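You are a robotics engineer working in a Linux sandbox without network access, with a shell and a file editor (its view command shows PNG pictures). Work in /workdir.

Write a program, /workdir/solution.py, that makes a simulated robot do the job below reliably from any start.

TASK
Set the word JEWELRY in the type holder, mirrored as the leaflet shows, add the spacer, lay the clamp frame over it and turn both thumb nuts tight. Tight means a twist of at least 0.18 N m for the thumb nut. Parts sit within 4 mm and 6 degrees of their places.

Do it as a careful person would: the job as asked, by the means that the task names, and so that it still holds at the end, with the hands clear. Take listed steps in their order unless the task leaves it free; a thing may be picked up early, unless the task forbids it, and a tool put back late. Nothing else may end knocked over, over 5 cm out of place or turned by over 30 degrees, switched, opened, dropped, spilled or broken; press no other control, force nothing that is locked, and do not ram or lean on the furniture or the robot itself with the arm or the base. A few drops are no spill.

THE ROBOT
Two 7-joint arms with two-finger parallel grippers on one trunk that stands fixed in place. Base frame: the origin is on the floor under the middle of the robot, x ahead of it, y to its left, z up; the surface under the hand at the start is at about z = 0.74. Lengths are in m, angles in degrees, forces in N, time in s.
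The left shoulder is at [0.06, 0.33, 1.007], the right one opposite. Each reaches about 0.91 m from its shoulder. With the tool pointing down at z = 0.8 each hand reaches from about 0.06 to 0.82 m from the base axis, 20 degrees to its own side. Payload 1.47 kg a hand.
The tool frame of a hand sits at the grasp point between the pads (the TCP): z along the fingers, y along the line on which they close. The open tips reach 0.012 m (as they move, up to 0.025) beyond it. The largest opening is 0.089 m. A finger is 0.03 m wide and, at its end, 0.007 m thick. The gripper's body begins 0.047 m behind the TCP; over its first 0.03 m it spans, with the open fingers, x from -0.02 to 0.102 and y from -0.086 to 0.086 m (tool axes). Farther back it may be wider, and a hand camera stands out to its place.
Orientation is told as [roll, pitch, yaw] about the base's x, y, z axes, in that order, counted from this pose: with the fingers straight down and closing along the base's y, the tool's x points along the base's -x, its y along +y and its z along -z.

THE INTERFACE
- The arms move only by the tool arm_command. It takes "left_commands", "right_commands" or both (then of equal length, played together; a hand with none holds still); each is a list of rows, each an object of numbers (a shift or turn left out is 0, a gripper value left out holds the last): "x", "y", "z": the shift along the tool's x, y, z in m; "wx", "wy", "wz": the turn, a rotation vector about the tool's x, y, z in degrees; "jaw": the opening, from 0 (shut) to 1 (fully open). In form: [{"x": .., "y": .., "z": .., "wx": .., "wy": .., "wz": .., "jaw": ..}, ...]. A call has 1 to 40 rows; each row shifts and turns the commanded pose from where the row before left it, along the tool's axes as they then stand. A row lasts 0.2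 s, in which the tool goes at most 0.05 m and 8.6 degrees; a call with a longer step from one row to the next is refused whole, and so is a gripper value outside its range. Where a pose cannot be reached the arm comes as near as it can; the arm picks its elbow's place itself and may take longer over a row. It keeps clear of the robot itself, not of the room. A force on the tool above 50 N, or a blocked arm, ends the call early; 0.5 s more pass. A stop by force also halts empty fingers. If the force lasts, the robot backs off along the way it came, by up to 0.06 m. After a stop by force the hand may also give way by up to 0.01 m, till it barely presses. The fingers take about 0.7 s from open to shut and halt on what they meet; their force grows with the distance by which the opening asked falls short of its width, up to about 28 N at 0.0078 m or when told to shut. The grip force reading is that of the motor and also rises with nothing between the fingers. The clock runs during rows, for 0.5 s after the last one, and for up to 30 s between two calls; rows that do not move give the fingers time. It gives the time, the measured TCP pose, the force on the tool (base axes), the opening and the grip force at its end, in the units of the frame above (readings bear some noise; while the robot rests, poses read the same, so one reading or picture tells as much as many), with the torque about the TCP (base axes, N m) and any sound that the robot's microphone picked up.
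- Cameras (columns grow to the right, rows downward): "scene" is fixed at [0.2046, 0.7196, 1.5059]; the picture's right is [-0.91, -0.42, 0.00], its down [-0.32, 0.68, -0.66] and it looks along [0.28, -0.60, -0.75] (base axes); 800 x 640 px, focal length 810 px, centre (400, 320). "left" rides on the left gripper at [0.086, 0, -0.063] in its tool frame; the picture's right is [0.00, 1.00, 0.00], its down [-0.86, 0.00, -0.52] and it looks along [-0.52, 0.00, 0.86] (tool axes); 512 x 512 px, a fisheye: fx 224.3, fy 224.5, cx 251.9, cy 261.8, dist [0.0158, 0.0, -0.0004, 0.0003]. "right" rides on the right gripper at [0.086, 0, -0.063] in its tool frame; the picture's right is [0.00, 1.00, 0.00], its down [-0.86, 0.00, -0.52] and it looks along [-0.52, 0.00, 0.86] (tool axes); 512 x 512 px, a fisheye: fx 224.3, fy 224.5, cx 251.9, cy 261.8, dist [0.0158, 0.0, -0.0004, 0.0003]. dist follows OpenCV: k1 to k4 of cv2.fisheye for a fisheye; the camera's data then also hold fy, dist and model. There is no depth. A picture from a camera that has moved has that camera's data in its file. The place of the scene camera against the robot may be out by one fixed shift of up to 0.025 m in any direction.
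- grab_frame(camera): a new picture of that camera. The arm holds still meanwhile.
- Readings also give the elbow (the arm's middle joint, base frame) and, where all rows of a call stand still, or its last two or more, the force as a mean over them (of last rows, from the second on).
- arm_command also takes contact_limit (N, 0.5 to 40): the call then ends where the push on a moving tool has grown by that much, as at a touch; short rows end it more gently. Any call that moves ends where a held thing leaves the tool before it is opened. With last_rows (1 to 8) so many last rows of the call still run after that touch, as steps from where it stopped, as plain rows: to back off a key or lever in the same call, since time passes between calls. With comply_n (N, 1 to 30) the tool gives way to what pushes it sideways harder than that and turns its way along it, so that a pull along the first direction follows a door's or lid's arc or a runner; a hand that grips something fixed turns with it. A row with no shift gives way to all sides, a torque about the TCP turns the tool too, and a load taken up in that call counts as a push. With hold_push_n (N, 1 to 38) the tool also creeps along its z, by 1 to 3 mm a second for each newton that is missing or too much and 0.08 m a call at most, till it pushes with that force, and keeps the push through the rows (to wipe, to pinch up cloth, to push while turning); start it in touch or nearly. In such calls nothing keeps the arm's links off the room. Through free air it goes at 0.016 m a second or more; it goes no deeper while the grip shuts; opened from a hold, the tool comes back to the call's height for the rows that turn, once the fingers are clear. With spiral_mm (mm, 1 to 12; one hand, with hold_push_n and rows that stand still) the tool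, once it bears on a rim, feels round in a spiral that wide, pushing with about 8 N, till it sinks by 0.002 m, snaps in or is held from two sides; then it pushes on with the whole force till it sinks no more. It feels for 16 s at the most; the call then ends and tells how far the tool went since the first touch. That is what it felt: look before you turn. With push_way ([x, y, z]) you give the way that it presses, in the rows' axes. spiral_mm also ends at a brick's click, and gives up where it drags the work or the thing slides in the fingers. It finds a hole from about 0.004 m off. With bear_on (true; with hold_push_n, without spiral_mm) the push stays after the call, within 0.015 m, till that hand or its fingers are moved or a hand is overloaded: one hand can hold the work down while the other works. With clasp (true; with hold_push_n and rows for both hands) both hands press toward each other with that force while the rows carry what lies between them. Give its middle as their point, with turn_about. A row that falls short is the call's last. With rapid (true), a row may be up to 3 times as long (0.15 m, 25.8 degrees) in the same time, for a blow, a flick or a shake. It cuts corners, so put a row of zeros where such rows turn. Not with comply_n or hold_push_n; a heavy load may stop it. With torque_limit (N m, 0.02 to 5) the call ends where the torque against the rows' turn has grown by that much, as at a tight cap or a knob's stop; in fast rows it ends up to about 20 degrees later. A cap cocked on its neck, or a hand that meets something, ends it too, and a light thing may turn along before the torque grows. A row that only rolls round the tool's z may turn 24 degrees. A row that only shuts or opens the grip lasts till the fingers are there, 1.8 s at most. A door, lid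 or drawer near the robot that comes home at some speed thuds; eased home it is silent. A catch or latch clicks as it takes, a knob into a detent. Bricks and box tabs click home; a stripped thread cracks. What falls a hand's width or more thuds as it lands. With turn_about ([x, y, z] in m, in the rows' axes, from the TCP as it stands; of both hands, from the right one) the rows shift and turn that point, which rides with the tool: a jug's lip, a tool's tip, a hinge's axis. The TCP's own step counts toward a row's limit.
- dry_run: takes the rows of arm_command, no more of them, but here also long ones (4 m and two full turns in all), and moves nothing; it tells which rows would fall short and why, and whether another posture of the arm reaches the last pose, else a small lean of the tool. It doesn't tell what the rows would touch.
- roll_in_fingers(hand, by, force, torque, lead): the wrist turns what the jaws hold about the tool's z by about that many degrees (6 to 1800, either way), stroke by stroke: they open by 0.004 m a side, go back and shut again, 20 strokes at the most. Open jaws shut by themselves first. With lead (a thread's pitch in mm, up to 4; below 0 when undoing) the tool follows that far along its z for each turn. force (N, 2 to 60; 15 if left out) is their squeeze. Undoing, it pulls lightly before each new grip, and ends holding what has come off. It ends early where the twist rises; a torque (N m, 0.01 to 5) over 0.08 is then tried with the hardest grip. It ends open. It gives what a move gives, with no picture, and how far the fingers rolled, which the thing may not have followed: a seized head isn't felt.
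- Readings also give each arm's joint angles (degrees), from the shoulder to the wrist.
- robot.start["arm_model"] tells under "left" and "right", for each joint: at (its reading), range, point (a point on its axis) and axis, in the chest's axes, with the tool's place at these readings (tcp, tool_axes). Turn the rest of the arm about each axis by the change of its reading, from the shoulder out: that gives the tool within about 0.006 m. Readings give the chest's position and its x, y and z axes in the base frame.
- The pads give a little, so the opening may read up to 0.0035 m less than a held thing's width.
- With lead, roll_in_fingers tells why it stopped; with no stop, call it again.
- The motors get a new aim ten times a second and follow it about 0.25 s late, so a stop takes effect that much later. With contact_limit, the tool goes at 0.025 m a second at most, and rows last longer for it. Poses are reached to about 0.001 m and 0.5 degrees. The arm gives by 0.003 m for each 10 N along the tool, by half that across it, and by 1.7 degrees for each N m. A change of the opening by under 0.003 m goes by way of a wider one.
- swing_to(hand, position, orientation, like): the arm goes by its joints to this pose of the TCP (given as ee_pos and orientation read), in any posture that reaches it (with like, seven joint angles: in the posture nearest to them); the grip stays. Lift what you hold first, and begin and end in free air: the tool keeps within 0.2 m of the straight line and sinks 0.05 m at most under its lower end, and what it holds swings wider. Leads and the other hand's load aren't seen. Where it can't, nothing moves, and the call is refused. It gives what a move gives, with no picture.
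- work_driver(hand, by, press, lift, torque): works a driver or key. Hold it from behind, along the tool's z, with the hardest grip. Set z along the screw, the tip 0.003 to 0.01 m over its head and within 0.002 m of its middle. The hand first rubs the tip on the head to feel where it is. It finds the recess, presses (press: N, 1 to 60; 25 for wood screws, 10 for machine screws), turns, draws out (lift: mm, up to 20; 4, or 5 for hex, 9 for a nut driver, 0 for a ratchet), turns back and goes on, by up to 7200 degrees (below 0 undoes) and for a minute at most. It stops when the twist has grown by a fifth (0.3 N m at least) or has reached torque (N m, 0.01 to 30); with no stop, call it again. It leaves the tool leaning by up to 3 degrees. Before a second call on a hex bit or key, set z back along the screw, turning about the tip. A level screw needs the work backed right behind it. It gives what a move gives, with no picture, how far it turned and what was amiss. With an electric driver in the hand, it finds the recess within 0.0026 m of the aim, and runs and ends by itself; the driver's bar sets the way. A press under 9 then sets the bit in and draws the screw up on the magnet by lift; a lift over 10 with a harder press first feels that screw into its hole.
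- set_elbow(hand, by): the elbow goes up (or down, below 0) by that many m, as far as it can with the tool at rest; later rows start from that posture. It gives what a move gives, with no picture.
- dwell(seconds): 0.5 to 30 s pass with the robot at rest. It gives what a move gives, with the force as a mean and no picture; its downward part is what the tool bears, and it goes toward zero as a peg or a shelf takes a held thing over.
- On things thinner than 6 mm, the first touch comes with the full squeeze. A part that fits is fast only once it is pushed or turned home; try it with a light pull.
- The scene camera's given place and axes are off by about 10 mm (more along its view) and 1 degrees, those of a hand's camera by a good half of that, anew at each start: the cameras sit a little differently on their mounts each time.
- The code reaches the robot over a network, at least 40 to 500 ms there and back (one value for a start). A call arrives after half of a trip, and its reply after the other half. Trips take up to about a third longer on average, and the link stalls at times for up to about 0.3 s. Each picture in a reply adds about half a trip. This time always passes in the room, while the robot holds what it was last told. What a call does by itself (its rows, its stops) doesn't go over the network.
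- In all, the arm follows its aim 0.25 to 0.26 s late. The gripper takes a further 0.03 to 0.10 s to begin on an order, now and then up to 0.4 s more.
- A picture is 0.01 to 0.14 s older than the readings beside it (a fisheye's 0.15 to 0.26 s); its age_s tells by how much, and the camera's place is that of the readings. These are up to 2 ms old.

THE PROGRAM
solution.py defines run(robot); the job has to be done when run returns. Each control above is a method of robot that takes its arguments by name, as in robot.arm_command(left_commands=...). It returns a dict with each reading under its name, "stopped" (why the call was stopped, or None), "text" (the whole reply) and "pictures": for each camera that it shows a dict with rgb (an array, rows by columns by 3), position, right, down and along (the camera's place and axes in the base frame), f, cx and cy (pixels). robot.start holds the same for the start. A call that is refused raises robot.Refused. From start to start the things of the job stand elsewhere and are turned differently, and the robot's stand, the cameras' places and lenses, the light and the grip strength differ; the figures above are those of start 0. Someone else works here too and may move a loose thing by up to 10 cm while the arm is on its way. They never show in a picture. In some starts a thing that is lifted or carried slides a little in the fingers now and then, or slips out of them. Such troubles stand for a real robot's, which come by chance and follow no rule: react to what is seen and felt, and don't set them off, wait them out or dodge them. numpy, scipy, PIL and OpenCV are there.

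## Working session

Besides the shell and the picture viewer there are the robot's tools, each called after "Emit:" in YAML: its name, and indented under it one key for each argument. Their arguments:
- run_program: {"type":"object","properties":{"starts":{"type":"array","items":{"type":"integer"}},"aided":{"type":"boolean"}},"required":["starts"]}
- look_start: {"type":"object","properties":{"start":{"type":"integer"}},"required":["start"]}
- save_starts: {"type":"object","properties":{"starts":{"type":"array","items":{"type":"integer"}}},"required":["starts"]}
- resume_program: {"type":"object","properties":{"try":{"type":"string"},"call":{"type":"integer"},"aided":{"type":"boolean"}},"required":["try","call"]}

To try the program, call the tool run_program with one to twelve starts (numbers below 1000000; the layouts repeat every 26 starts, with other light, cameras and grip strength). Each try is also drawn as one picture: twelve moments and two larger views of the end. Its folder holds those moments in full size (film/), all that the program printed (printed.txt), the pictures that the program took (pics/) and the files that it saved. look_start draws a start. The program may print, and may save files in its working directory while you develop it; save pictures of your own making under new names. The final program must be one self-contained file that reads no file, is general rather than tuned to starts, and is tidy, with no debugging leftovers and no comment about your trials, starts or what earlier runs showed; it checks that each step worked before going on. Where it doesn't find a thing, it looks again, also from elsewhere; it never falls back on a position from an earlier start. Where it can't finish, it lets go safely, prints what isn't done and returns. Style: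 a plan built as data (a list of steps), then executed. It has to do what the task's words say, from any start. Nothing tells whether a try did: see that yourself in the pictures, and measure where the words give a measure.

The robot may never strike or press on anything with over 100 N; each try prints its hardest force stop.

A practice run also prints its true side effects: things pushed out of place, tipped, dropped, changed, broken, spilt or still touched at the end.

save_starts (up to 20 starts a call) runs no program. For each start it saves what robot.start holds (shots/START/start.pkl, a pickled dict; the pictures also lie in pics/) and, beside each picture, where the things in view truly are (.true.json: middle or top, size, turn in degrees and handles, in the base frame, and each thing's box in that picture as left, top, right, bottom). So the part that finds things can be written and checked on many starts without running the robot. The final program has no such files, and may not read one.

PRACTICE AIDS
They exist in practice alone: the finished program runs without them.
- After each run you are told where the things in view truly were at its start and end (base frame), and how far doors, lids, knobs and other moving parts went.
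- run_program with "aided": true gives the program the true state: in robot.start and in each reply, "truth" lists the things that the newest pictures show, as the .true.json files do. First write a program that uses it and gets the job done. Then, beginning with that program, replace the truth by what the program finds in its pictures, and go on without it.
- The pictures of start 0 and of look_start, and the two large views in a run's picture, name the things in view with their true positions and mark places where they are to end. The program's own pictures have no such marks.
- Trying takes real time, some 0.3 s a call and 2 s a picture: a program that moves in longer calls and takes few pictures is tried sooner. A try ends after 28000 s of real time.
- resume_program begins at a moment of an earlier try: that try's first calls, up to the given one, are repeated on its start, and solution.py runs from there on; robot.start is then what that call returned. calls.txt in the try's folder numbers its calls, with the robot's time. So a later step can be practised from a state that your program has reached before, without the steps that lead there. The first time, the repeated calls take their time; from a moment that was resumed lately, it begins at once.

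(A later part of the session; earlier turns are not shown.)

```bash
cd /workdir/dev; cat build.sh; ls -la . src; cat src/00_head.py src/10_geometry.py src/20_parts.py
```

```text
#!/bin/bash
cd /workdir/dev; cat src/*.py > main.py; cat main.py $1 > ../solution.py
.:
total 740
drwxr-xr-x 3 agent agent   4096 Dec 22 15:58 .
drwxr-xr-x 7 agent agent   4096 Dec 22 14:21 ..
-rw-r--r-- 1 agent agent   4338 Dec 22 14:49 base.py
-rwxr-xr-x 1 agent agent     85 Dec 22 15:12 build.sh
-rw-r--r-- 1 agent agent    817 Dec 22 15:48 c1.py
-rw-r--r-- 1 agent agent   4076 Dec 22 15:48 cal.pkl
-rw-r--r-- 1 agent agent   2175 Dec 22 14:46 cam.py
-rw-r--r-- 1 agent agent    643 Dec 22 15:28 d1.py
-rw-r--r-- 1 agent agent    325 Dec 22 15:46 d2.py
-rw-r--r-- 1 agent agent    675 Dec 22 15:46 d3.py
-rw-r--r-- 1 agent agent    560 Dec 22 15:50 d4.py
-rw-r--r-- 1 agent agent    666 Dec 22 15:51 d5.py
-rw-r--r-- 1 agent agent    700 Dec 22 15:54 d6.py
-rw-r--r-- 1 agent agent   1136 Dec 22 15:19 data.py
-rw-r--r-- 1 agent agent   3922 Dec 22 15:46 dims.py
-rw-r--r-- 1 agent agent    843 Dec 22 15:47 dims2.py
-rw-r--r-- 1 agent agent   3656 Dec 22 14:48 fit.py
-rw-r--r-- 1 agent agent   2376 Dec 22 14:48 g1.py
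-rw-r--r-- 1 agent agent   1121 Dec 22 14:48 g2.py
-rw-r--r-- 1 agent agent   1245 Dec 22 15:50 glyph.py
-rw-r--r-- 1 agent agent 586234 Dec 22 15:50 glyphs.pkl
-rw-r--r-- 1 agent agent   1165 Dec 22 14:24 k1.py
-rw-r--r-- 1 agent agent  45858 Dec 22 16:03 main.py
-rw-r--r-- 1 agent agent   1453 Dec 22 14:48 mounts.pkl
-rw-r--r-- 1 agent agent   1451 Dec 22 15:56 r1.py
-rw-r--r-- 1 agent agent    725 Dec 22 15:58 r2.py
drwxr-xr-x 2 agent agent   4096 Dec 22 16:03 src
-rw-r--r-- 1 agent agent   2671 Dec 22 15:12 t_collect.py
-rw-r--r-- 1 agent agent    319 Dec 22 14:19 truth.py

src:
total 60
drwxr-xr-x 2 agent agent  4096 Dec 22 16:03 .
drwxr-xr-x 3 agent agent  4096 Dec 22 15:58 ..
-rw-r--r-- 1 agent agent   515 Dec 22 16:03 00_head.py
-rw-r--r-- 1 agent agent  3360 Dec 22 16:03 10_geometry.py
-rw-r--r-- 1 agent agent  7266 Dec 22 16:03 20_parts.py
-rw-r--r-- 1 agent agent  3566 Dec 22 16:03 25_gripper.py
-rw-r--r-- 1 agent agent 15203 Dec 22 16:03 30_vision.py
-rw-r--r-- 1 agent agent  8107 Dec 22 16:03 35_things.py
-rw-r--r-- 1 agent agent  7841 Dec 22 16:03 40_hand.py
"""Sets JEWELRY in the type holder, adds the spacer, lays the clamp frame over it and tightens both thumb nuts.

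All places come from the hand cameras: edge models of the parts are fitted to the pictures, after the cameras have
been calibrated on the holder. The job itself is the list PLAN at the end of this file.
"""
from collections import namedtuple
from functools import cached_property
from itertools import chain, islice, product

import cv2
import numpy as np
from scipy.spatial.transform import Rotation

# ---------------------------------------------------------------- geometry

X, Y, Z = np.eye(3)
MM = 0.001


def turn(axis, degrees):
    return Rotation.from_rotvec(np.radians(degrees) * np.asarray(axis, float)).as_matrix()


def rotvec(R):
    return Rotation.from_matrix(R).as_rotvec()


def heading(v):
    return np.degrees(np.arctan2(v[1], v[0]))


def wrap(degrees):
    return (degrees + 180) % 360 - 180


def unit(v):
    return v / (np.linalg.norm(v, axis=-1, keepdims=True) + 1e-12)


def grid(*axes):
    return np.stack(np.meshgrid(*axes, indexing='ij'), -1).reshape(-1, len(axes)).astype(float)


class Pose:
    """A rigid placement. `a @ b` chains two of them, `a(points)` maps points."""

    def __init__(self, p=(0, 0, 0), R=np.eye(3)):
        self.p, self.R = np.array(p, float), np.array(R, float)

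    def __call__(self, points):
        return np.asarray(points) @ self.R.T + self.p

    def __matmul__(self, other):
        return Pose(self(other.p), self.R @ other.R)

    def inv(self):
        return Pose(-self.R.T @ self.p, self.R.T)

    def moved(self, shift, spin=(0, 0, 0)):
        return Pose(self.p + shift, Rotation.from_rotvec(spin).as_matrix() @ self.R)

    def to(self, other):
        """The shift and the rotation vector that lead to another pose."""
        return np.r_[other.p - self.p, rotvec(other.R @ self.R.T)]

    def raised(self, height):
        return Pose(self.p + height * Z, self.R)

    def spun(self, degrees):
        """Turned about its own z."""
        return Pose(self.p, self.R @ turn(Z, degrees))

    @property
    def yaw(self):
        return heading(self.R[:, 0])

    @property
    def tilt(self):
        return np.degrees(np.arccos(np.clip(self.R[2, 2], -1, 1)))


def shadowed(eye, points, boxes):
    """Which points are hidden from the eye by boxes, each given as (low corner, high corner)."""
    ray = eye - points
    faces = np.asarray(boxes) + [[0.15 * MM], [-0.15 * MM]]
    a, b = ((faces[:, k, None] - points) / np.where(np.abs(ray) < 1e-9, 1e-9, ray) for k in (0, 1))
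    enter, leave = np.minimum(a, b).max(2), np.maximum(a, b).min(2)
    return ((leave > np.maximum(enter, 0)) & (enter < 1)).any(0)


def box(x, y, z):
    """A box from three ranges in mm; a single number stands for a range about zero of that length."""
    spans = [(-s / 2, s / 2) if np.isscalar(s) else sorted(s) for s in (x, y, z)]
    return np.array(spans, float).T * MM


def surface(boxes, step):
    """Points on the faces of boxes, at most `step` apart."""
    points = []
    for low, high in boxes:
        inside = grid(*(np.linspace(a, b, int((b - a) / step) + 2) for a, b in zip(low, high)))
        points.append(inside[((inside == low) | (inside == high)).any(1)])
    return np.vstack(points)


class Solids:
    """Obstacles, from pairs of a pose and its boxes."""

    def __init__(self, solids):
        parts = [(pose.R, pose((low + high) / 2), (high - low) / 2) for pose, boxes in solids for low, high in boxes]
        self.axes, self.middles, self.halves = map(np.array, zip(*parts))

    def distance(self, points):
        """From each point to the nearest obstacle, negative inside."""
        out = np.abs((points - self.middles[:, None]) @ self.axes) - self.halves[:, None]
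        return (np.linalg.norm(np.maximum(out, 0), axis=2) + np.minimum(out.max(2), 0)).min(0)


# ---------------------------------------------------------------- the parts

TABLE_Z = 0.74
POCKET_END, POCKET_FLOOR, DECK, STUD, STUD_TOP = 64 * MM, 14 * MM, 21 * MM, 99 * MM, 38 * MM

TYPE_WIDTHS = dict(J=11.9, E=14.9, W=23.3, L=13.7, R=16.8, Y=17.8, F=13.0, P=15.9)
TYPE_FACES = """
+++++++... .++++++++++++ ++++...........++++++ ......++++++ .....++++++++++ +++++...++++++++ +++++++++++ ...+++++++++++
+####++... +###+++#####+ ###+...........+####+ ......+####+ ...+##########+ +###+....+####++ ##++++###++ .++###+#####++
.+###+.... +#+....+###+. +##.....+#.....+###+. .......###+. ...###+..+###+. ..##.....+####+. +.....###.. +###+...####..
.+###+.... ++......###+. .+#....+##+....+###+. .......+##+. ..+##+....###.. ..+#+....+###+.. +.....###.. ####....###+..
.+###+.... .+......###+. .+#+...+###....+###+. .......+##+. ..+##+....###+. ...#+...+####... +.....###.. ####....####..
.+###+.... ........###+. .+#+...####....####.. .......+##+. ..+##+....###+. ...+#+..+###+... ......###.. ###+....####..
.+###+.... ...+....###+. ..++..+####+..+###+.. .......+##+. ..+##+....###+. ....++.+####.... ......###.. ####....####..
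.+###+.... ..+++..+###+. ..+#..+####+..+###+.. .......+##+. ..+###....###+. ....+#+####+.... .++...###.. ####....####..
.+###+.... ..+########+. ..+#+.####+#..+###... .......+##+. ...+##++.+###+. .....######..... .++..+###.. +###+...####..
.+###+.... ..+#++++###+. ..+#++###++#++###+... .......+##+. ....+########+. .....+####+..... .+#######.. .+####+#####..
.+###+.... ...+...+###+. ...+#####..+#+###+... .......+##+. ....+###++###+. ......####...... .+++.+###.. ..+++#######..
.+###+.... ........###+. ...+####+..+#####.... .......+##+. ....+##+..###+. ......####...... .++...###.. .......+####..
.+###+.... ........###+. ...+####+...####+.... +......+##+. ...+###...###+. ......###+...... ......###.. ........####..
.+###+...+ +.......###+. ...+####....+###+.... +......+##+. ...###+...###+. ......###+...... ......###.. ........####..
..###+...+ #+......###+. ....+##+....+###..... ++.....+##+. ..+###....###+. ......###+...... ......###.. ........####..
..+##+..+# #+.....+###+. ....+##+.....##+..... ++.....###+. .+###+...+###+. .....+####...... ......###+. .......+####..
...+###### ############+ ....+##......+#+..... ###++######+ +####...++###++ ....++####++.... ....+####+. .....++######+
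.....+++++ +++++++++++++ .....++......++...... ++++++++++++ ++++....+++++++ ....++++++++.... ....+++++++ .....+++++++++
"""


def line(a, b, brighter=(0, 0, 0), step=2.5):
    """Samples of a straight edge given in mm: place, direction, and the way to its brighter side if known."""
    a, b = np.array(a, float), np.array(b, float)
    count = max(2, round(np.linalg.norm(b - a) / step))
    places = a + (np.arange(count)[:, None] + 0.5) / count * (b - a)
    return np.hstack([places * MM, np.tile(unit(b - a), (count, 1)), np.tile(brighter, (count, 1))])


def rectangle(length, width, z, outside=0, step=2.5):
    x, y = length / 2, width / 2
    return np.vstack([line((-x, s * y, z), (x, s * y, z), outside * s * Y, step) for s in (-1, 1)]
                     + [line((s * x, -y, z), (s * x, y, z), outside * s * X) for s in (-1, 1)])


def posts(length, width, low, high):
    return np.vstack([line((x, y, low), (x, y, high)) for x, y in grid((-1, 1), (-1, 1)) * (length, width) / 2])


def circle(x, z, diameter, outside=0, count=24):
    out = np.array([turn(Z, a)[:, 0] for a in np.arange(count) * 360 / count])
    return np.hstack([([x, 0, z] + out * diameter / 2) * MM, np.cross(Z, out), outside * out])


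def placed(edges, pose):
    return np.hstack([pose(edges[:, :3]), edges[:, 3:6] @ pose.R.T, edges[:, 6:] @ pose.R.T])


class Shape:
    """A part's edges and the boxes that fill it, about the middle of its underside.

    rests: the ways in which it can lie on a table. spins: the turns about its z that leave its outline the same.
    contrast: the share of its edges that a good picture shows, against that of a brass part.
    """

    def __init__(self, name, edges, boxes, rests=(), spins=(0, 180), contrast=1.0):
        self.name, self.edges, self.boxes = name, np.vstack(edges), boxes
        self.rests, self.spins, self.contrast, self.face = [np.eye(3), *rests], spins, contrast, None
        self.size = np.ptp(np.vstack(boxes), axis=0)
        self.middle = Z * self.size[2] / 2
        self.corners = np.vstack([grid(*b.T) for b in boxes])

    def seen(self, view, pose):
        edges = placed(self.edges[~shadowed(pose.inv()(view.camera.p), self.edges[:, :3], self.boxes)], pose)
        return edges[view.sees(edges[:, :3])]

    def resting(self, R, place, level):
        """The pose with the axes R that has its middle over the place and its lowest corner at the level."""
        return Pose([*(place[:2] - (R @ self.middle)[:2]), level - (self.corners @ R[2]).min()], R)


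class Block(Shape):
    """A letter or the spacer: a body on a longer foot. It may stand, lie on a side or an end, or stand on its head."""
    BODY, FOOT, FOOT_TOP = 20.85, 26.8, 7.6

    def __init__(self, name, width, height, face=None, **options):
        w = width - 0.45
        edges = [rectangle(w, self.FOOT, 0), rectangle(w, self.FOOT, self.FOOT_TOP), rectangle(w, self.BODY, height),
                 posts(w, self.FOOT, 0, self.FOOT_TOP), posts(w, self.BODY, self.FOOT_TOP, height)]
        boxes = [box(w, self.FOOT, (0, self.FOOT_TOP)), box(w, self.BODY, (0, height))]
        if face is not None:
            boxes.append(box(w - 5, 16, (0, 25)))
        super().__init__(name, edges, boxes, (turn(Y, 90), turn(X, 101.4), turn(X, 180)), **options)
        self.width, self.face = width * MM, face


def letters():
    faces = zip(*(row.split() for row in TYPE_FACES.split('\n')[1:-1]))
    for (name, width), rows in zip(TYPE_WIDTHS.items(), faces):
        face = np.array([['.+#'.index(c) for c in row] for row in rows], np.float32)
        yield name, Block(f'letter {name}', width, 22.5, cv2.resize(face, None, fx=2, fy=2))


LETTERS = dict(letters())
SPACER = Block('spacer', 14.2, 21.1, contrast=0.82)
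NUT = Shape('thumb nut', [circle(0, 14, 26.3), circle(0, 14, 6.25, 1, 10), circle(0, 4.65, 26.3), circle(0, 0, 6.25, 1, 10)],
            [box(*26.3 * turn(Z, a)[:2, 0], (4.65, 14)) for a in (10, 27, 45, 63, 80)] + [box(11, 11, (0, 14))],
            rests=(turn(Y, 90), turn(Y, 180)), spins=range(0, 360, 30))
FRAME = Shape('clamp frame', [rectangle(228, 44, 8, 1, step=6), rectangle(129.7, 23.1, 8, step=6),
                              circle(-99, 8, 7.7, 1, 10), circle(99, 8, 7.7, 1, 10)], [box(228, 44, (0, 8))])
BOARD = Shape('type board', [rectangle(150, 180, 8, step=6)], [box(150, 180, (0, 8))])
HOLDER = Shape('type holder', [rectangle(130.4, 30.4, 21, 1, step=4), rectangle(240, 51.2, 21, step=6)]
               + [line((-120, y, 13.8), (120, y, 13.8), step=6) for y in (-34.4, 34.4)],
               [box(240, 69, (0, 13.8))] + [part for s in (-1, 1) for part in (
                   box(240, (s * 14.6, s * 25.6), (0, 21)), box((s * 64.5, s * 120), 51.2, (0, 21)),
                   box((s * 96, s * 102), 6, (0, 38)))])
FRAME_REST = [box(170, 12, (0, 12)), box((74, 86), 70, (0, 12)), box((-74, -86), 70, (0, 12))]
TABLE = (Pose([0.6, 0, TABLE_Z]), [box(900, 2000, (-50, 0))])
```

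```bash
cd /workdir/dev; cat src/25_gripper.py src/30_vision.py
```

```text
# ---------------------------------------------------------------- the gripper and its grips

DOWN = np.diag([-1.0, 1.0, -1.0])
FULL_OPENING = 0.0887
HAND_BODY = surface([box((-20, 102), 172, (-77, -47)), box((-45, 115), 120, (-160, -77))], 0.02)


def tip_length(opening):
    """How far the finger tips reach beyond the TCP."""
    return np.sqrt(0.055 ** 2 - (opening / 2 - 0.0085) ** 2) - 0.0299


def finger_boxes(opening, stroke=0.0):
    """The fingers' ends and their thicker upper parts in the tool frame, with the room to open by `stroke` a side."""
    half, tip = opening / 2 / MM, tip_length(opening) / MM
    return [box(30, (s * half, s * (half + thick + stroke / MM)), (tip - back, tip - front))
            for thick, front, back in ((7, 0, 19), (14, 19, 62)) for s in (-1, 1)]


def pitch_suits(R):
    """Whether the tool, with these axes, closes about level and has room for its camera over a table."""
    return abs(R[2, 1]) < 0.48 and -0.51 < R[2, 0] < 0.9 and R[2, 2] < -0.4


class Grip:
    """The tool's pose in a part's frame, the width held, and the gap at each side while the fingers come down."""

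    def __init__(self, tips, R, width, gap, cost):
        self.pose = Pose(tips - R[:, 2] * tip_length(width), R)
        self.width, self.gap, self.cost = width, gap, cost + (gap < 4 * MM)
        self.opening = width + 2 * gap

    @cached_property
    def fingers(self):
        return surface(finger_boxes(self.width, self.gap), 6 * MM)

    def fits(self, tool, room):
        return room.distance(tool(self.fingers)).min() > 1 * MM and room.distance(tool(HAND_BODY)).min() > 6 * MM


GAPS = (5 * MM, 2.5 * MM)


def final_grips(shape):
    """Grips from straight above with which a part can go to its place.

    A block's neighbour in the row is as wide as the block, so the pads may be set off to end short of one side.
    """
    if isinstance(shape, Block):
        side = 17 * MM - shape.width / 2
        holds = [(x, z * MM, shape.BODY * MM, abs(x) * 50 + z - 10) for x in (0, side, -side) for z in (10, 12)]
    elif shape is FRAME:
        holds = [(0, z * MM, shape.size[1], z + 2) for z in (-2, 1.5)]
    else:
        holds = [(0, 6.5 * MM, 26.5 * MM, 0)]
    return [Grip(np.array([x, 0, z]), turn(Z, spin) @ DOWN, width, gap, cost)
            for (x, z, width, cost), spin, gap in product(holds, shape.spins, GAPS)]


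def loose_grips(thing):
    """All sound grips on a small part as it lies; the more pad bears on it, and the nearer its middle, the cheaper."""
    shape, step = thing.shape, 1.5 * MM
    points = surface(shape.boxes[:1] if shape is FRAME else shape.boxes, step) - shape.middle
    for spin, pitch in product(range(0, 360, 90) if isinstance(shape, Block) else shape.spins, range(0, 360, 15)):
        R = turn(Z, spin) @ turn(Y, pitch) @ DOWN
        if not pitch_suits(thing.pose.R @ R):
            continue
        x, y, z = (points @ R).T
        for offset, depth in grid(range(-12, 13, 4), range(-4, 11, 2)) * MM:
            inset = np.minimum(15 * MM - np.abs(x - offset), depth - z)
            half = y[inset > -1.2 * MM].max(initial=0)
            touching = (inset > 0) & (y > half - 0.3 * MM)
            area = touching.sum() * (step / MM) ** 2
            if area > (25 if shape is NUT else 70):
                lever = np.hypot(x[touching].mean(), z[touching].mean())
                cost = 150 / area + lever / (6 * MM) + abs(offset) * 50 + 0.5 * (spin % 180 > 0)
                yield from (Grip(shape.middle + R @ [offset, 0, depth], R, 2 * half, gap, cost) for gap in GAPS)


# ---------------------------------------------------------------- seeing

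NOMINAL_MOUNT = Pose([0.0862, 0, -0.0634], turn(Y, -31.1) @ np.array([Y, -X, Z]).T)


def sample(image, uv):
    uv = np.asarray(uv, np.float32)
    flat = uv.reshape(-1, 2)
    padded = np.resize(flat, (len(flat) // 512 + 1, 512, 2))
    values = cv2.remap(image, padded, None, cv2.INTER_LINEAR)
    return values.reshape(-1, *image.shape[2:])[:len(flat)].reshape(*uv.shape[:-1], *image.shape[2:])


class View:
    """A picture of a hand camera, with the tool's pose at that moment."""

    def __init__(self, picture, hand):
        self.hand, self.opening = hand, hand.opening
        self.screens = []
        self.image = picture['rgb'].astype(np.float32)
        self.focal, self.centre = np.array([picture['f'], picture['fy']]), np.array([picture['cx'], picture['cy']])
        self.dist = np.r_[picture['dist'][::-1], 1.0]
        axes = Rotation.from_matrix(np.array([picture[key] for key in ('right', 'down', 'along')]).T).as_matrix()
        gap = hand.pose.to(Pose(picture['position'], axes) @ NOMINAL_MOUNT.inv())
        self.tool = hand.pose.moved(gap[:3] / 2, gap[3:] / 2)
        knuckles = [box(22, (s * self.opening / 2 / MM, s * 80), (-60, -22)) for s in (-1, 1)]
        self.fingers = self.tool, [b + [[-0.8 * MM], [0.8 * MM]] for b in finger_boxes(self.opening)] + knuckles

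    @property
    def camera(self):
        return self.tool @ self.hand.mount

    def project(self, points):
        q = self.camera.inv()(points)
        radius = np.hypot(q[..., 0], q[..., 1]) + 1e-12
        angle = np.arctan2(radius, q[..., 2])
        return q[..., :2] * (angle * np.polyval(self.dist, angle ** 2) / radius)[..., None] * self.focal + self.centre

    def sees(self, points):
        """Which points lie within the picture, and behind neither the hand itself nor one of the screens."""
        camera = self.camera
        ray = (points - camera.p) @ self.tool.R
        clear = (unit(points - camera.p) @ camera.R[:, 2] > 0.47) & (ray[:, 2] > -0.27 * ray[:, 0])
        for pose, boxes in [self.fingers] + self.screens:
            clear &= ~shadowed(pose.inv()(camera.p), pose.inv()(points), boxes)
        return clear

    def slopes(self, points):
        """Pixel places of points, and how these move per metre along x, y and z."""
        uv = self.project(points[:, None] + np.vstack([np.zeros(3), np.eye(3) * 1e-5]))
        return uv[:, 0], (uv[:, 1:] - uv[:, :1]) / 1e-5

    @cached_property
    def grain(self):
        """For each pixel the direction of the edge there, as a vector of twice its angle and a length up to 1."""
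        smooth = cv2.GaussianBlur(self.image, (0, 0), 0.7)
        gx, gy = (cv2.Sobel(smooth, -1, *order, scale=1 / 8) for order in ((1, 0), (0, 1)))
        tensor = np.dstack([(gx * gx - gy * gy).mean(2), (2 * gx * gy).mean(2), (gx * gx + gy * gy).mean(2)])
        tensor = cv2.GaussianBlur(tensor, (0, 0), 0.7)
        return tensor[..., :2] / (tensor[..., 2:] + 3.0 ** 2)

    @cached_property
    def tint(self):
        """For each pixel its redness, its yellowness and its lightness, as logarithms against the grey around."""
        level = np.log(cv2.GaussianBlur(self.image, (0, 0), 0.8) + 3)
        level -= np.median(level[(np.abs(level[..., 0] - level[..., 2]) < 0.45) & (level[..., 1] > 3.8)], 0)
        return np.dstack([level[..., 0] - level[..., 1], level[..., 1] - level[..., 2], level[..., 1]])

    def normals(self, edges):
        uv, slopes = self.slopes(edges[:, :3])
        along = unit(np.einsum('nk,nkj->nj', edges[:, 3:6], slopes))
        return uv, slopes, along[:, ::-1] * [-1, 1]

    def match(self, edges, shifts):
        """For each shift and each edge sample, how well the picture shows an edge of that direction there."""
        uv, slopes, normal = self.normals(edges)
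        double = np.c_[normal[:, 0] ** 2 - normal[:, 1] ** 2, 2 * normal[:, 0] * normal[:, 1]].astype(np.float32)
        moved = uv + (shifts @ slopes.transpose(1, 0, 2).reshape(3, -1)).reshape(len(shifts), -1, 2)
        return np.einsum('snk,nk->sn', sample(self.grain, moved), double)

    def measure(self, edges, reach):
        """Seeks each edge sample along its normal: pixels per metre of shift, pixels to go, and a weight."""
        uv, slopes, normal = self.normals(edges)
        gain = np.einsum('nkj,nj->nk', slopes, normal)
        polarity = np.sign((gain * edges[:, 6:]).sum(1))[:, None]
        steps = np.arange(-reach - 1, reach + 1.1, 0.5)
        across = uv[:, None] + steps[:, None] * normal[:, None]
        profile = sum(sample(self.image, across + k * normal[:, None, ::-1] * [1, -1]) for k in (-0.8, 0, 0.8)) / 3
        rise = profile[:, 2:] - profile[:, :-2]
        rise = np.where(polarity != 0, polarity * rise.mean(2), np.sqrt((rise ** 2).mean(2)))
        before, here, after, steps = rise[:, :-2], rise[:, 1:-1], rise[:, 2:], steps[2:-2]
        merit = np.sqrt(np.maximum(here, 0)) * np.exp(-0.7 * (steps / reach) ** 2) * (here >= before) * (here > after)
        pick = np.arange(len(edges)), merit.argmax(1)
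        bend = np.minimum(before[pick] - 2 * here[pick] + after[pick], -1e-6)
        offset = steps[pick[1]] + np.clip(0.25 * (before[pick] - after[pick]) / bend, -0.5, 0.5)
        return gain, offset, np.clip((here[pick] - 2) / 6, 0, 1) * (merit[pick] > 0)


def twist_rows(gain, points, pivot):
    return np.hstack([gain, np.cross(points - pivot, gain)])


def robust_step(rows, offset, weight, scale, spread, drift):
    """The least-squares step, in spite of outliers, given each unknown's spread and its drift from the prior."""
    rows = rows * spread
    step = np.zeros(len(spread))
    for _ in range(5):
        w = weight / (1 + ((offset - rows @ step) / scale) ** 2)
        step = np.linalg.solve(rows.T @ (rows * w[:, None]) + np.eye(len(spread)), rows.T @ (w * offset) - drift / spread)
    return step * spread


def freedom(x, y, z, rx, ry, rz):
    """Spreads of a pose, from mm and degrees."""
    return np.r_[np.array([x, y, z]) * MM, np.radians([rx, ry, rz])] + 1e-7


LEVEL = freedom(6, 6, 0, 0, 0, 6)
UPRIGHT = freedom(6, 6, 6, 0, 0, 8)
FREE = freedom(6, 6, 6, 10, 10, 10)


def fit(views, shape, pose, spread, reaches=(4, 3, 2.5, 2, 1.5), axes=np.eye(3)):
    """Draws a shape onto the edges in the views. Returns its pose and the share of its edges that are there."""
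    prior, frame, share = pose, np.kron(np.eye(2), axes), 0.0
    for reach in reaches:
        found = [(edges[:, :3], *view.measure(edges, reach))
                 for view in views for edges in [shape.seen(view, pose)] if len(edges)]
        if not found:
            return pose, 0.0
        points, gain, offset, weight = map(np.concatenate, zip(*found))
        rows = twist_rows(gain, points, pose.p) @ frame
        step = robust_step(rows, offset, weight, 0.35 * reach, spread, prior.to(pose) @ frame)
        share = np.sum(weight * np.exp(-0.5 * ((offset - rows @ step) / 0.7) ** 2)) / max(len(weight), 30)
        step = frame @ step
        pose = pose.moved(step[:3], step[3:])
    return pose, share


def search(views, shape, poses, shifts):
    """Tries each pose with each shift. Returns (score, pose with its best shift) for each, the best first."""
    ranking = []
    for pose in poses:
        scores = [view.match(edges, shifts) for view in views for edges in [shape.seen(view, pose)] if len(edges)]
        if scores:
            scores = np.hstack(scores).mean(1)
            ranking.append((scores.max(), pose.moved(shifts[scores.argmax()])))
    return sorted(ranking, key=lambda entry: -entry[0])


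def shifts_within(side, height, step):
    """A grid of shifts in m, from sizes in mm."""
    spans = [np.arange(-(span // step), span // step + 1) * step for span in (side, side, height)]
    return grid(*spans) * MM


def read_face(views, shape, pose, play=1 * MM):
    """How well the top of a block at about this pose shows the shape's letter, up to 1; None if no view shows it."""
    rows, columns = np.add(shape.face.shape, 2 * round(play / 0.5 / MM))
    places = grid(np.arange(rows) - (rows - 1) / 2, np.arange(columns) - (columns - 1) / 2) * 0.5
    points = pose(np.c_[places[:, 1], -places[:, 0], np.full(len(places), 24.8)] * MM)
    scores = []
    for view in views:
        if unit(view.camera.p - points[0]) @ pose.R[:, 2] > 0.45 and view.sees(points[::23]).mean() > 0.85:
            patch = sample(view.image[..., 1], view.project(points)).reshape(rows, columns)
            scores.append(cv2.matchTemplate(patch, shape.face, cv2.TM_CCOEFF_NORMED).max())
    return np.mean(sorted(scores)[-2:]) if scores else None


CELL = 2 * MM
BENCH = np.stack(np.meshgrid(np.arange(0.22, 0.90, CELL), np.arange(-0.54, 0.56, CELL), indexing='ij'), -1)


def from_above(view, image, z):
    """An image of a view laid onto the level z over the bench, and how much to trust each cell."""
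    points = np.dstack([BENCH, np.full(BENCH.shape[:2], z)])
    coarse = points[::3, ::3]
    ray = view.camera.p - coarse
    trust = view.sees(coarse.reshape(-1, 3)).reshape(coarse.shape[:2]) * ray[..., 2] / np.linalg.norm(ray, axis=2) ** 4
    trust = cv2.erode(np.kron(trust, np.ones((3, 3))), np.ones((5, 5)))[:len(points), :points.shape[1]]
    return sample(image, view.project(points)), trust.astype(np.float32)


def chart(views, z):
    """Maps of the bench at the level z, each a mean over the views."""
    total, weight = 0, 1.0
    for view in views:
        red, yellow, light = np.moveaxis(view.tint, -1, 0)
        layers = dict(brass=np.clip((yellow - 0.48) / 0.15, 0, 1), wood=(yellow > 0.22) & (red > 0.15) & (red < 0.55),
                      clutter=(red > 0.6) | (light < -1.1), busy=np.linalg.norm(view.grain, axis=2), light=light)
        image, trust = from_above(view, np.dstack(list(layers.values())).astype(np.float32), z)
        total, weight = total + image * trust[..., None], weight + trust
    return dict(zip(layers, np.moveaxis(total, -1, 0) / weight))


def peaks(field, least):
    """The places of a map's local maxima, the highest first."""
    field = cv2.GaussianBlur(field, (0, 0), 2.5)
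    found = (field >= cv2.dilate(field, np.ones((11, 11)))) & (field > least)
    return list(BENCH[found][np.argsort(-field[found])])


def slabs(field, least, height):
    """An upright box of the given height, with its pose, for each patch of a map that is `least` cells across."""
    mask = cv2.morphologyEx((field > 0.5).astype(np.uint8), cv2.MORPH_OPEN, np.ones((least, least)))
    for outline in cv2.findContours(mask, cv2.RETR_EXTERNAL, cv2.CHAIN_APPROX_NONE)[0]:
        middle, size, yaw = cv2.minAreaRect(np.float32(BENCH[outline[:, 0, 1], outline[:, 0, 0]] / MM))
        yield Pose([*np.multiply(middle, MM), TABLE_Z], turn(Z, yaw)), [box(*np.add(size, CELL / MM), (0, height))]


def find_leaflet(light, beyond):
    """The leaflet as a sloping box, from its lower edge: the best long step to a lighter shade beyond an x."""
    rise = np.clip(cv2.Sobel(cv2.GaussianBlur(light, (0, 0), 1), -1, 0, 1, scale=1 / 8), -0.03, 0.03)
    ranking = []
    for yaw in np.arange(-20, 20.1, 0.5):
        places = BENCH + BENCH[..., 1:] * [-np.tan(np.radians(yaw)), 0]
        score = cv2.blur(sample(rise, ((places - BENCH[0, 0]) / CELL)[..., ::-1]), (210, 1)) * (places[..., 0] > beyond)
        ranking.append((score.max(), yaw, places.reshape(-1, 2)[score.argmax()]))
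    _, yaw, place = max(ranking, key=lambda entry: entry[0])
    return Pose([*place, TABLE_Z], turn(Z, yaw - 90) @ turn(X, 57)), [box(430, (0, 320), (-200, 0))]


def find_plate(views, shape, z):
    """Rough poses of a long flat part whose top is at the level z, the likeliest first."""
    field, total = 0, 1e-3
    for view in views:
        grey, trust = from_above(view, view.image.mean(2), z)
        gx, gy = (cv2.Sobel(grey, -1, *order, scale=1 / 8) for order in ((0, 1), (1, 0)))
        field = field + trust * (gx + 1j * gy) ** 2 / (gx ** 2 + gy ** 2 + 2.5 ** 2)
        total = total + trust
    field = np.fft.fft2(field / total)
    blur = np.exp(-(2 * np.pi) ** 2 / 2 * np.add.outer(*(np.fft.fftfreq(n) ** 2 for n in field.shape)))
    top = shape.edges[:, 2].max()
    ranking = []
    for yaw in range(-180, 0, 3):
        edges = placed(shape.edges, Pose(R=turn(Z, yaw)))
        pattern = np.zeros(field.shape, complex)
        np.add.at(pattern, tuple(np.round(edges[:, :2] / CELL).astype(int).T), -(edges[:, 3] + 1j * edges[:, 4]) ** 2)
        score = np.fft.ifft2(field * blur * np.fft.fft2(pattern).conj()).real
        best = np.unravel_index(score.argmax(), score.shape)
        ranking.append((score[best], Pose([*BENCH[best], z - top], turn(Z, yaw))))
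    distinct = []
    for _, pose in sorted(ranking, key=lambda entry: -entry[0]):
        if all(np.linalg.norm(pose.p - other.p) > 0.03 for other in distinct):
            distinct.append(pose)
    return distinct[:4]


def calibrate(views, holder):
    """Finds the holder's pose together with each camera's seat on its hand. Also returns the share of edges found."""
    hands = list({view.hand.name: view.hand for view in views}.values())
    alone = []
    for view in views:
        rough = search([view], HOLDER, [holder.moved(0, a * Z) for a in np.radians([-2, 0, 2])],
                       shifts_within(16, 12, 2))
        own, share = fit([view], HOLDER, rough[0][1], UPRIGHT) if rough else (holder, 0.0)
        alone.append((view.camera.inv() @ own, share))
    spread = np.r_[freedom(9, 9, 0, 0, 0, 3), np.tile(freedom(6, 6, 6, 1, 1, 1), len(hands)),
                   np.tile(freedom(0.2, 0.2, 0.2, 0.05, 0.05, 0.05), len(views))]
    drift = np.zeros(len(spread))
    start = holder
    for reach in (None, None, None, 4, 3, 2.5, 2, 2, 1.5, 1.5):
        system = []
        for k, (view, (own, share)) in enumerate(zip(views, alone)):
            edges = HOLDER.seen(view, holder)
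            if not len(edges):
                continue
            gain, offset, weight = view.measure(edges, reach or 1.5)
            if reach is None:
                offset = (gain * ((view.camera @ own @ holder.inv())(edges[:, :3]) - edges[:, :3])).sum(1)
                weight = np.full(len(edges), share ** 2)
            rows = np.zeros((len(edges), len(spread)))
            rows[:, :6] = twist_rows(gain, edges[:, :3], holder.p)
            m, v = 6 + 6 * hands.index(view.hand), 6 + 6 * len(hands) + 6 * k
            rows[:, m:m + 6] = -twist_rows(gain, edges[:, :3], view.camera.p) @ np.kron(np.eye(2), view.tool.R)
            rows[:, v:v + 6] = -twist_rows(gain, edges[:, :3], view.tool.p)
            system.append((rows, offset, weight))
        rows, offset, weight = map(np.concatenate, zip(*system))
        drift[:6 + 6 * len(hands)] = np.concatenate([start.to(holder)] + [NOMINAL_MOUNT.to(h.mount) for h in hands])
        step = robust_step(rows, offset, weight, 0.35 * (reach or 8), spread, drift)
        holder = holder.moved(step[:3], step[3:6])
        for k, hand in enumerate(hands):
            hand.mount = hand.mount.moved(*step[6 + 6 * k:12 + 6 * k].reshape(2, 3))
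    return holder, np.mean(weight * np.exp(-0.5 * ((offset - rows @ step) / 0.7) ** 2))
```

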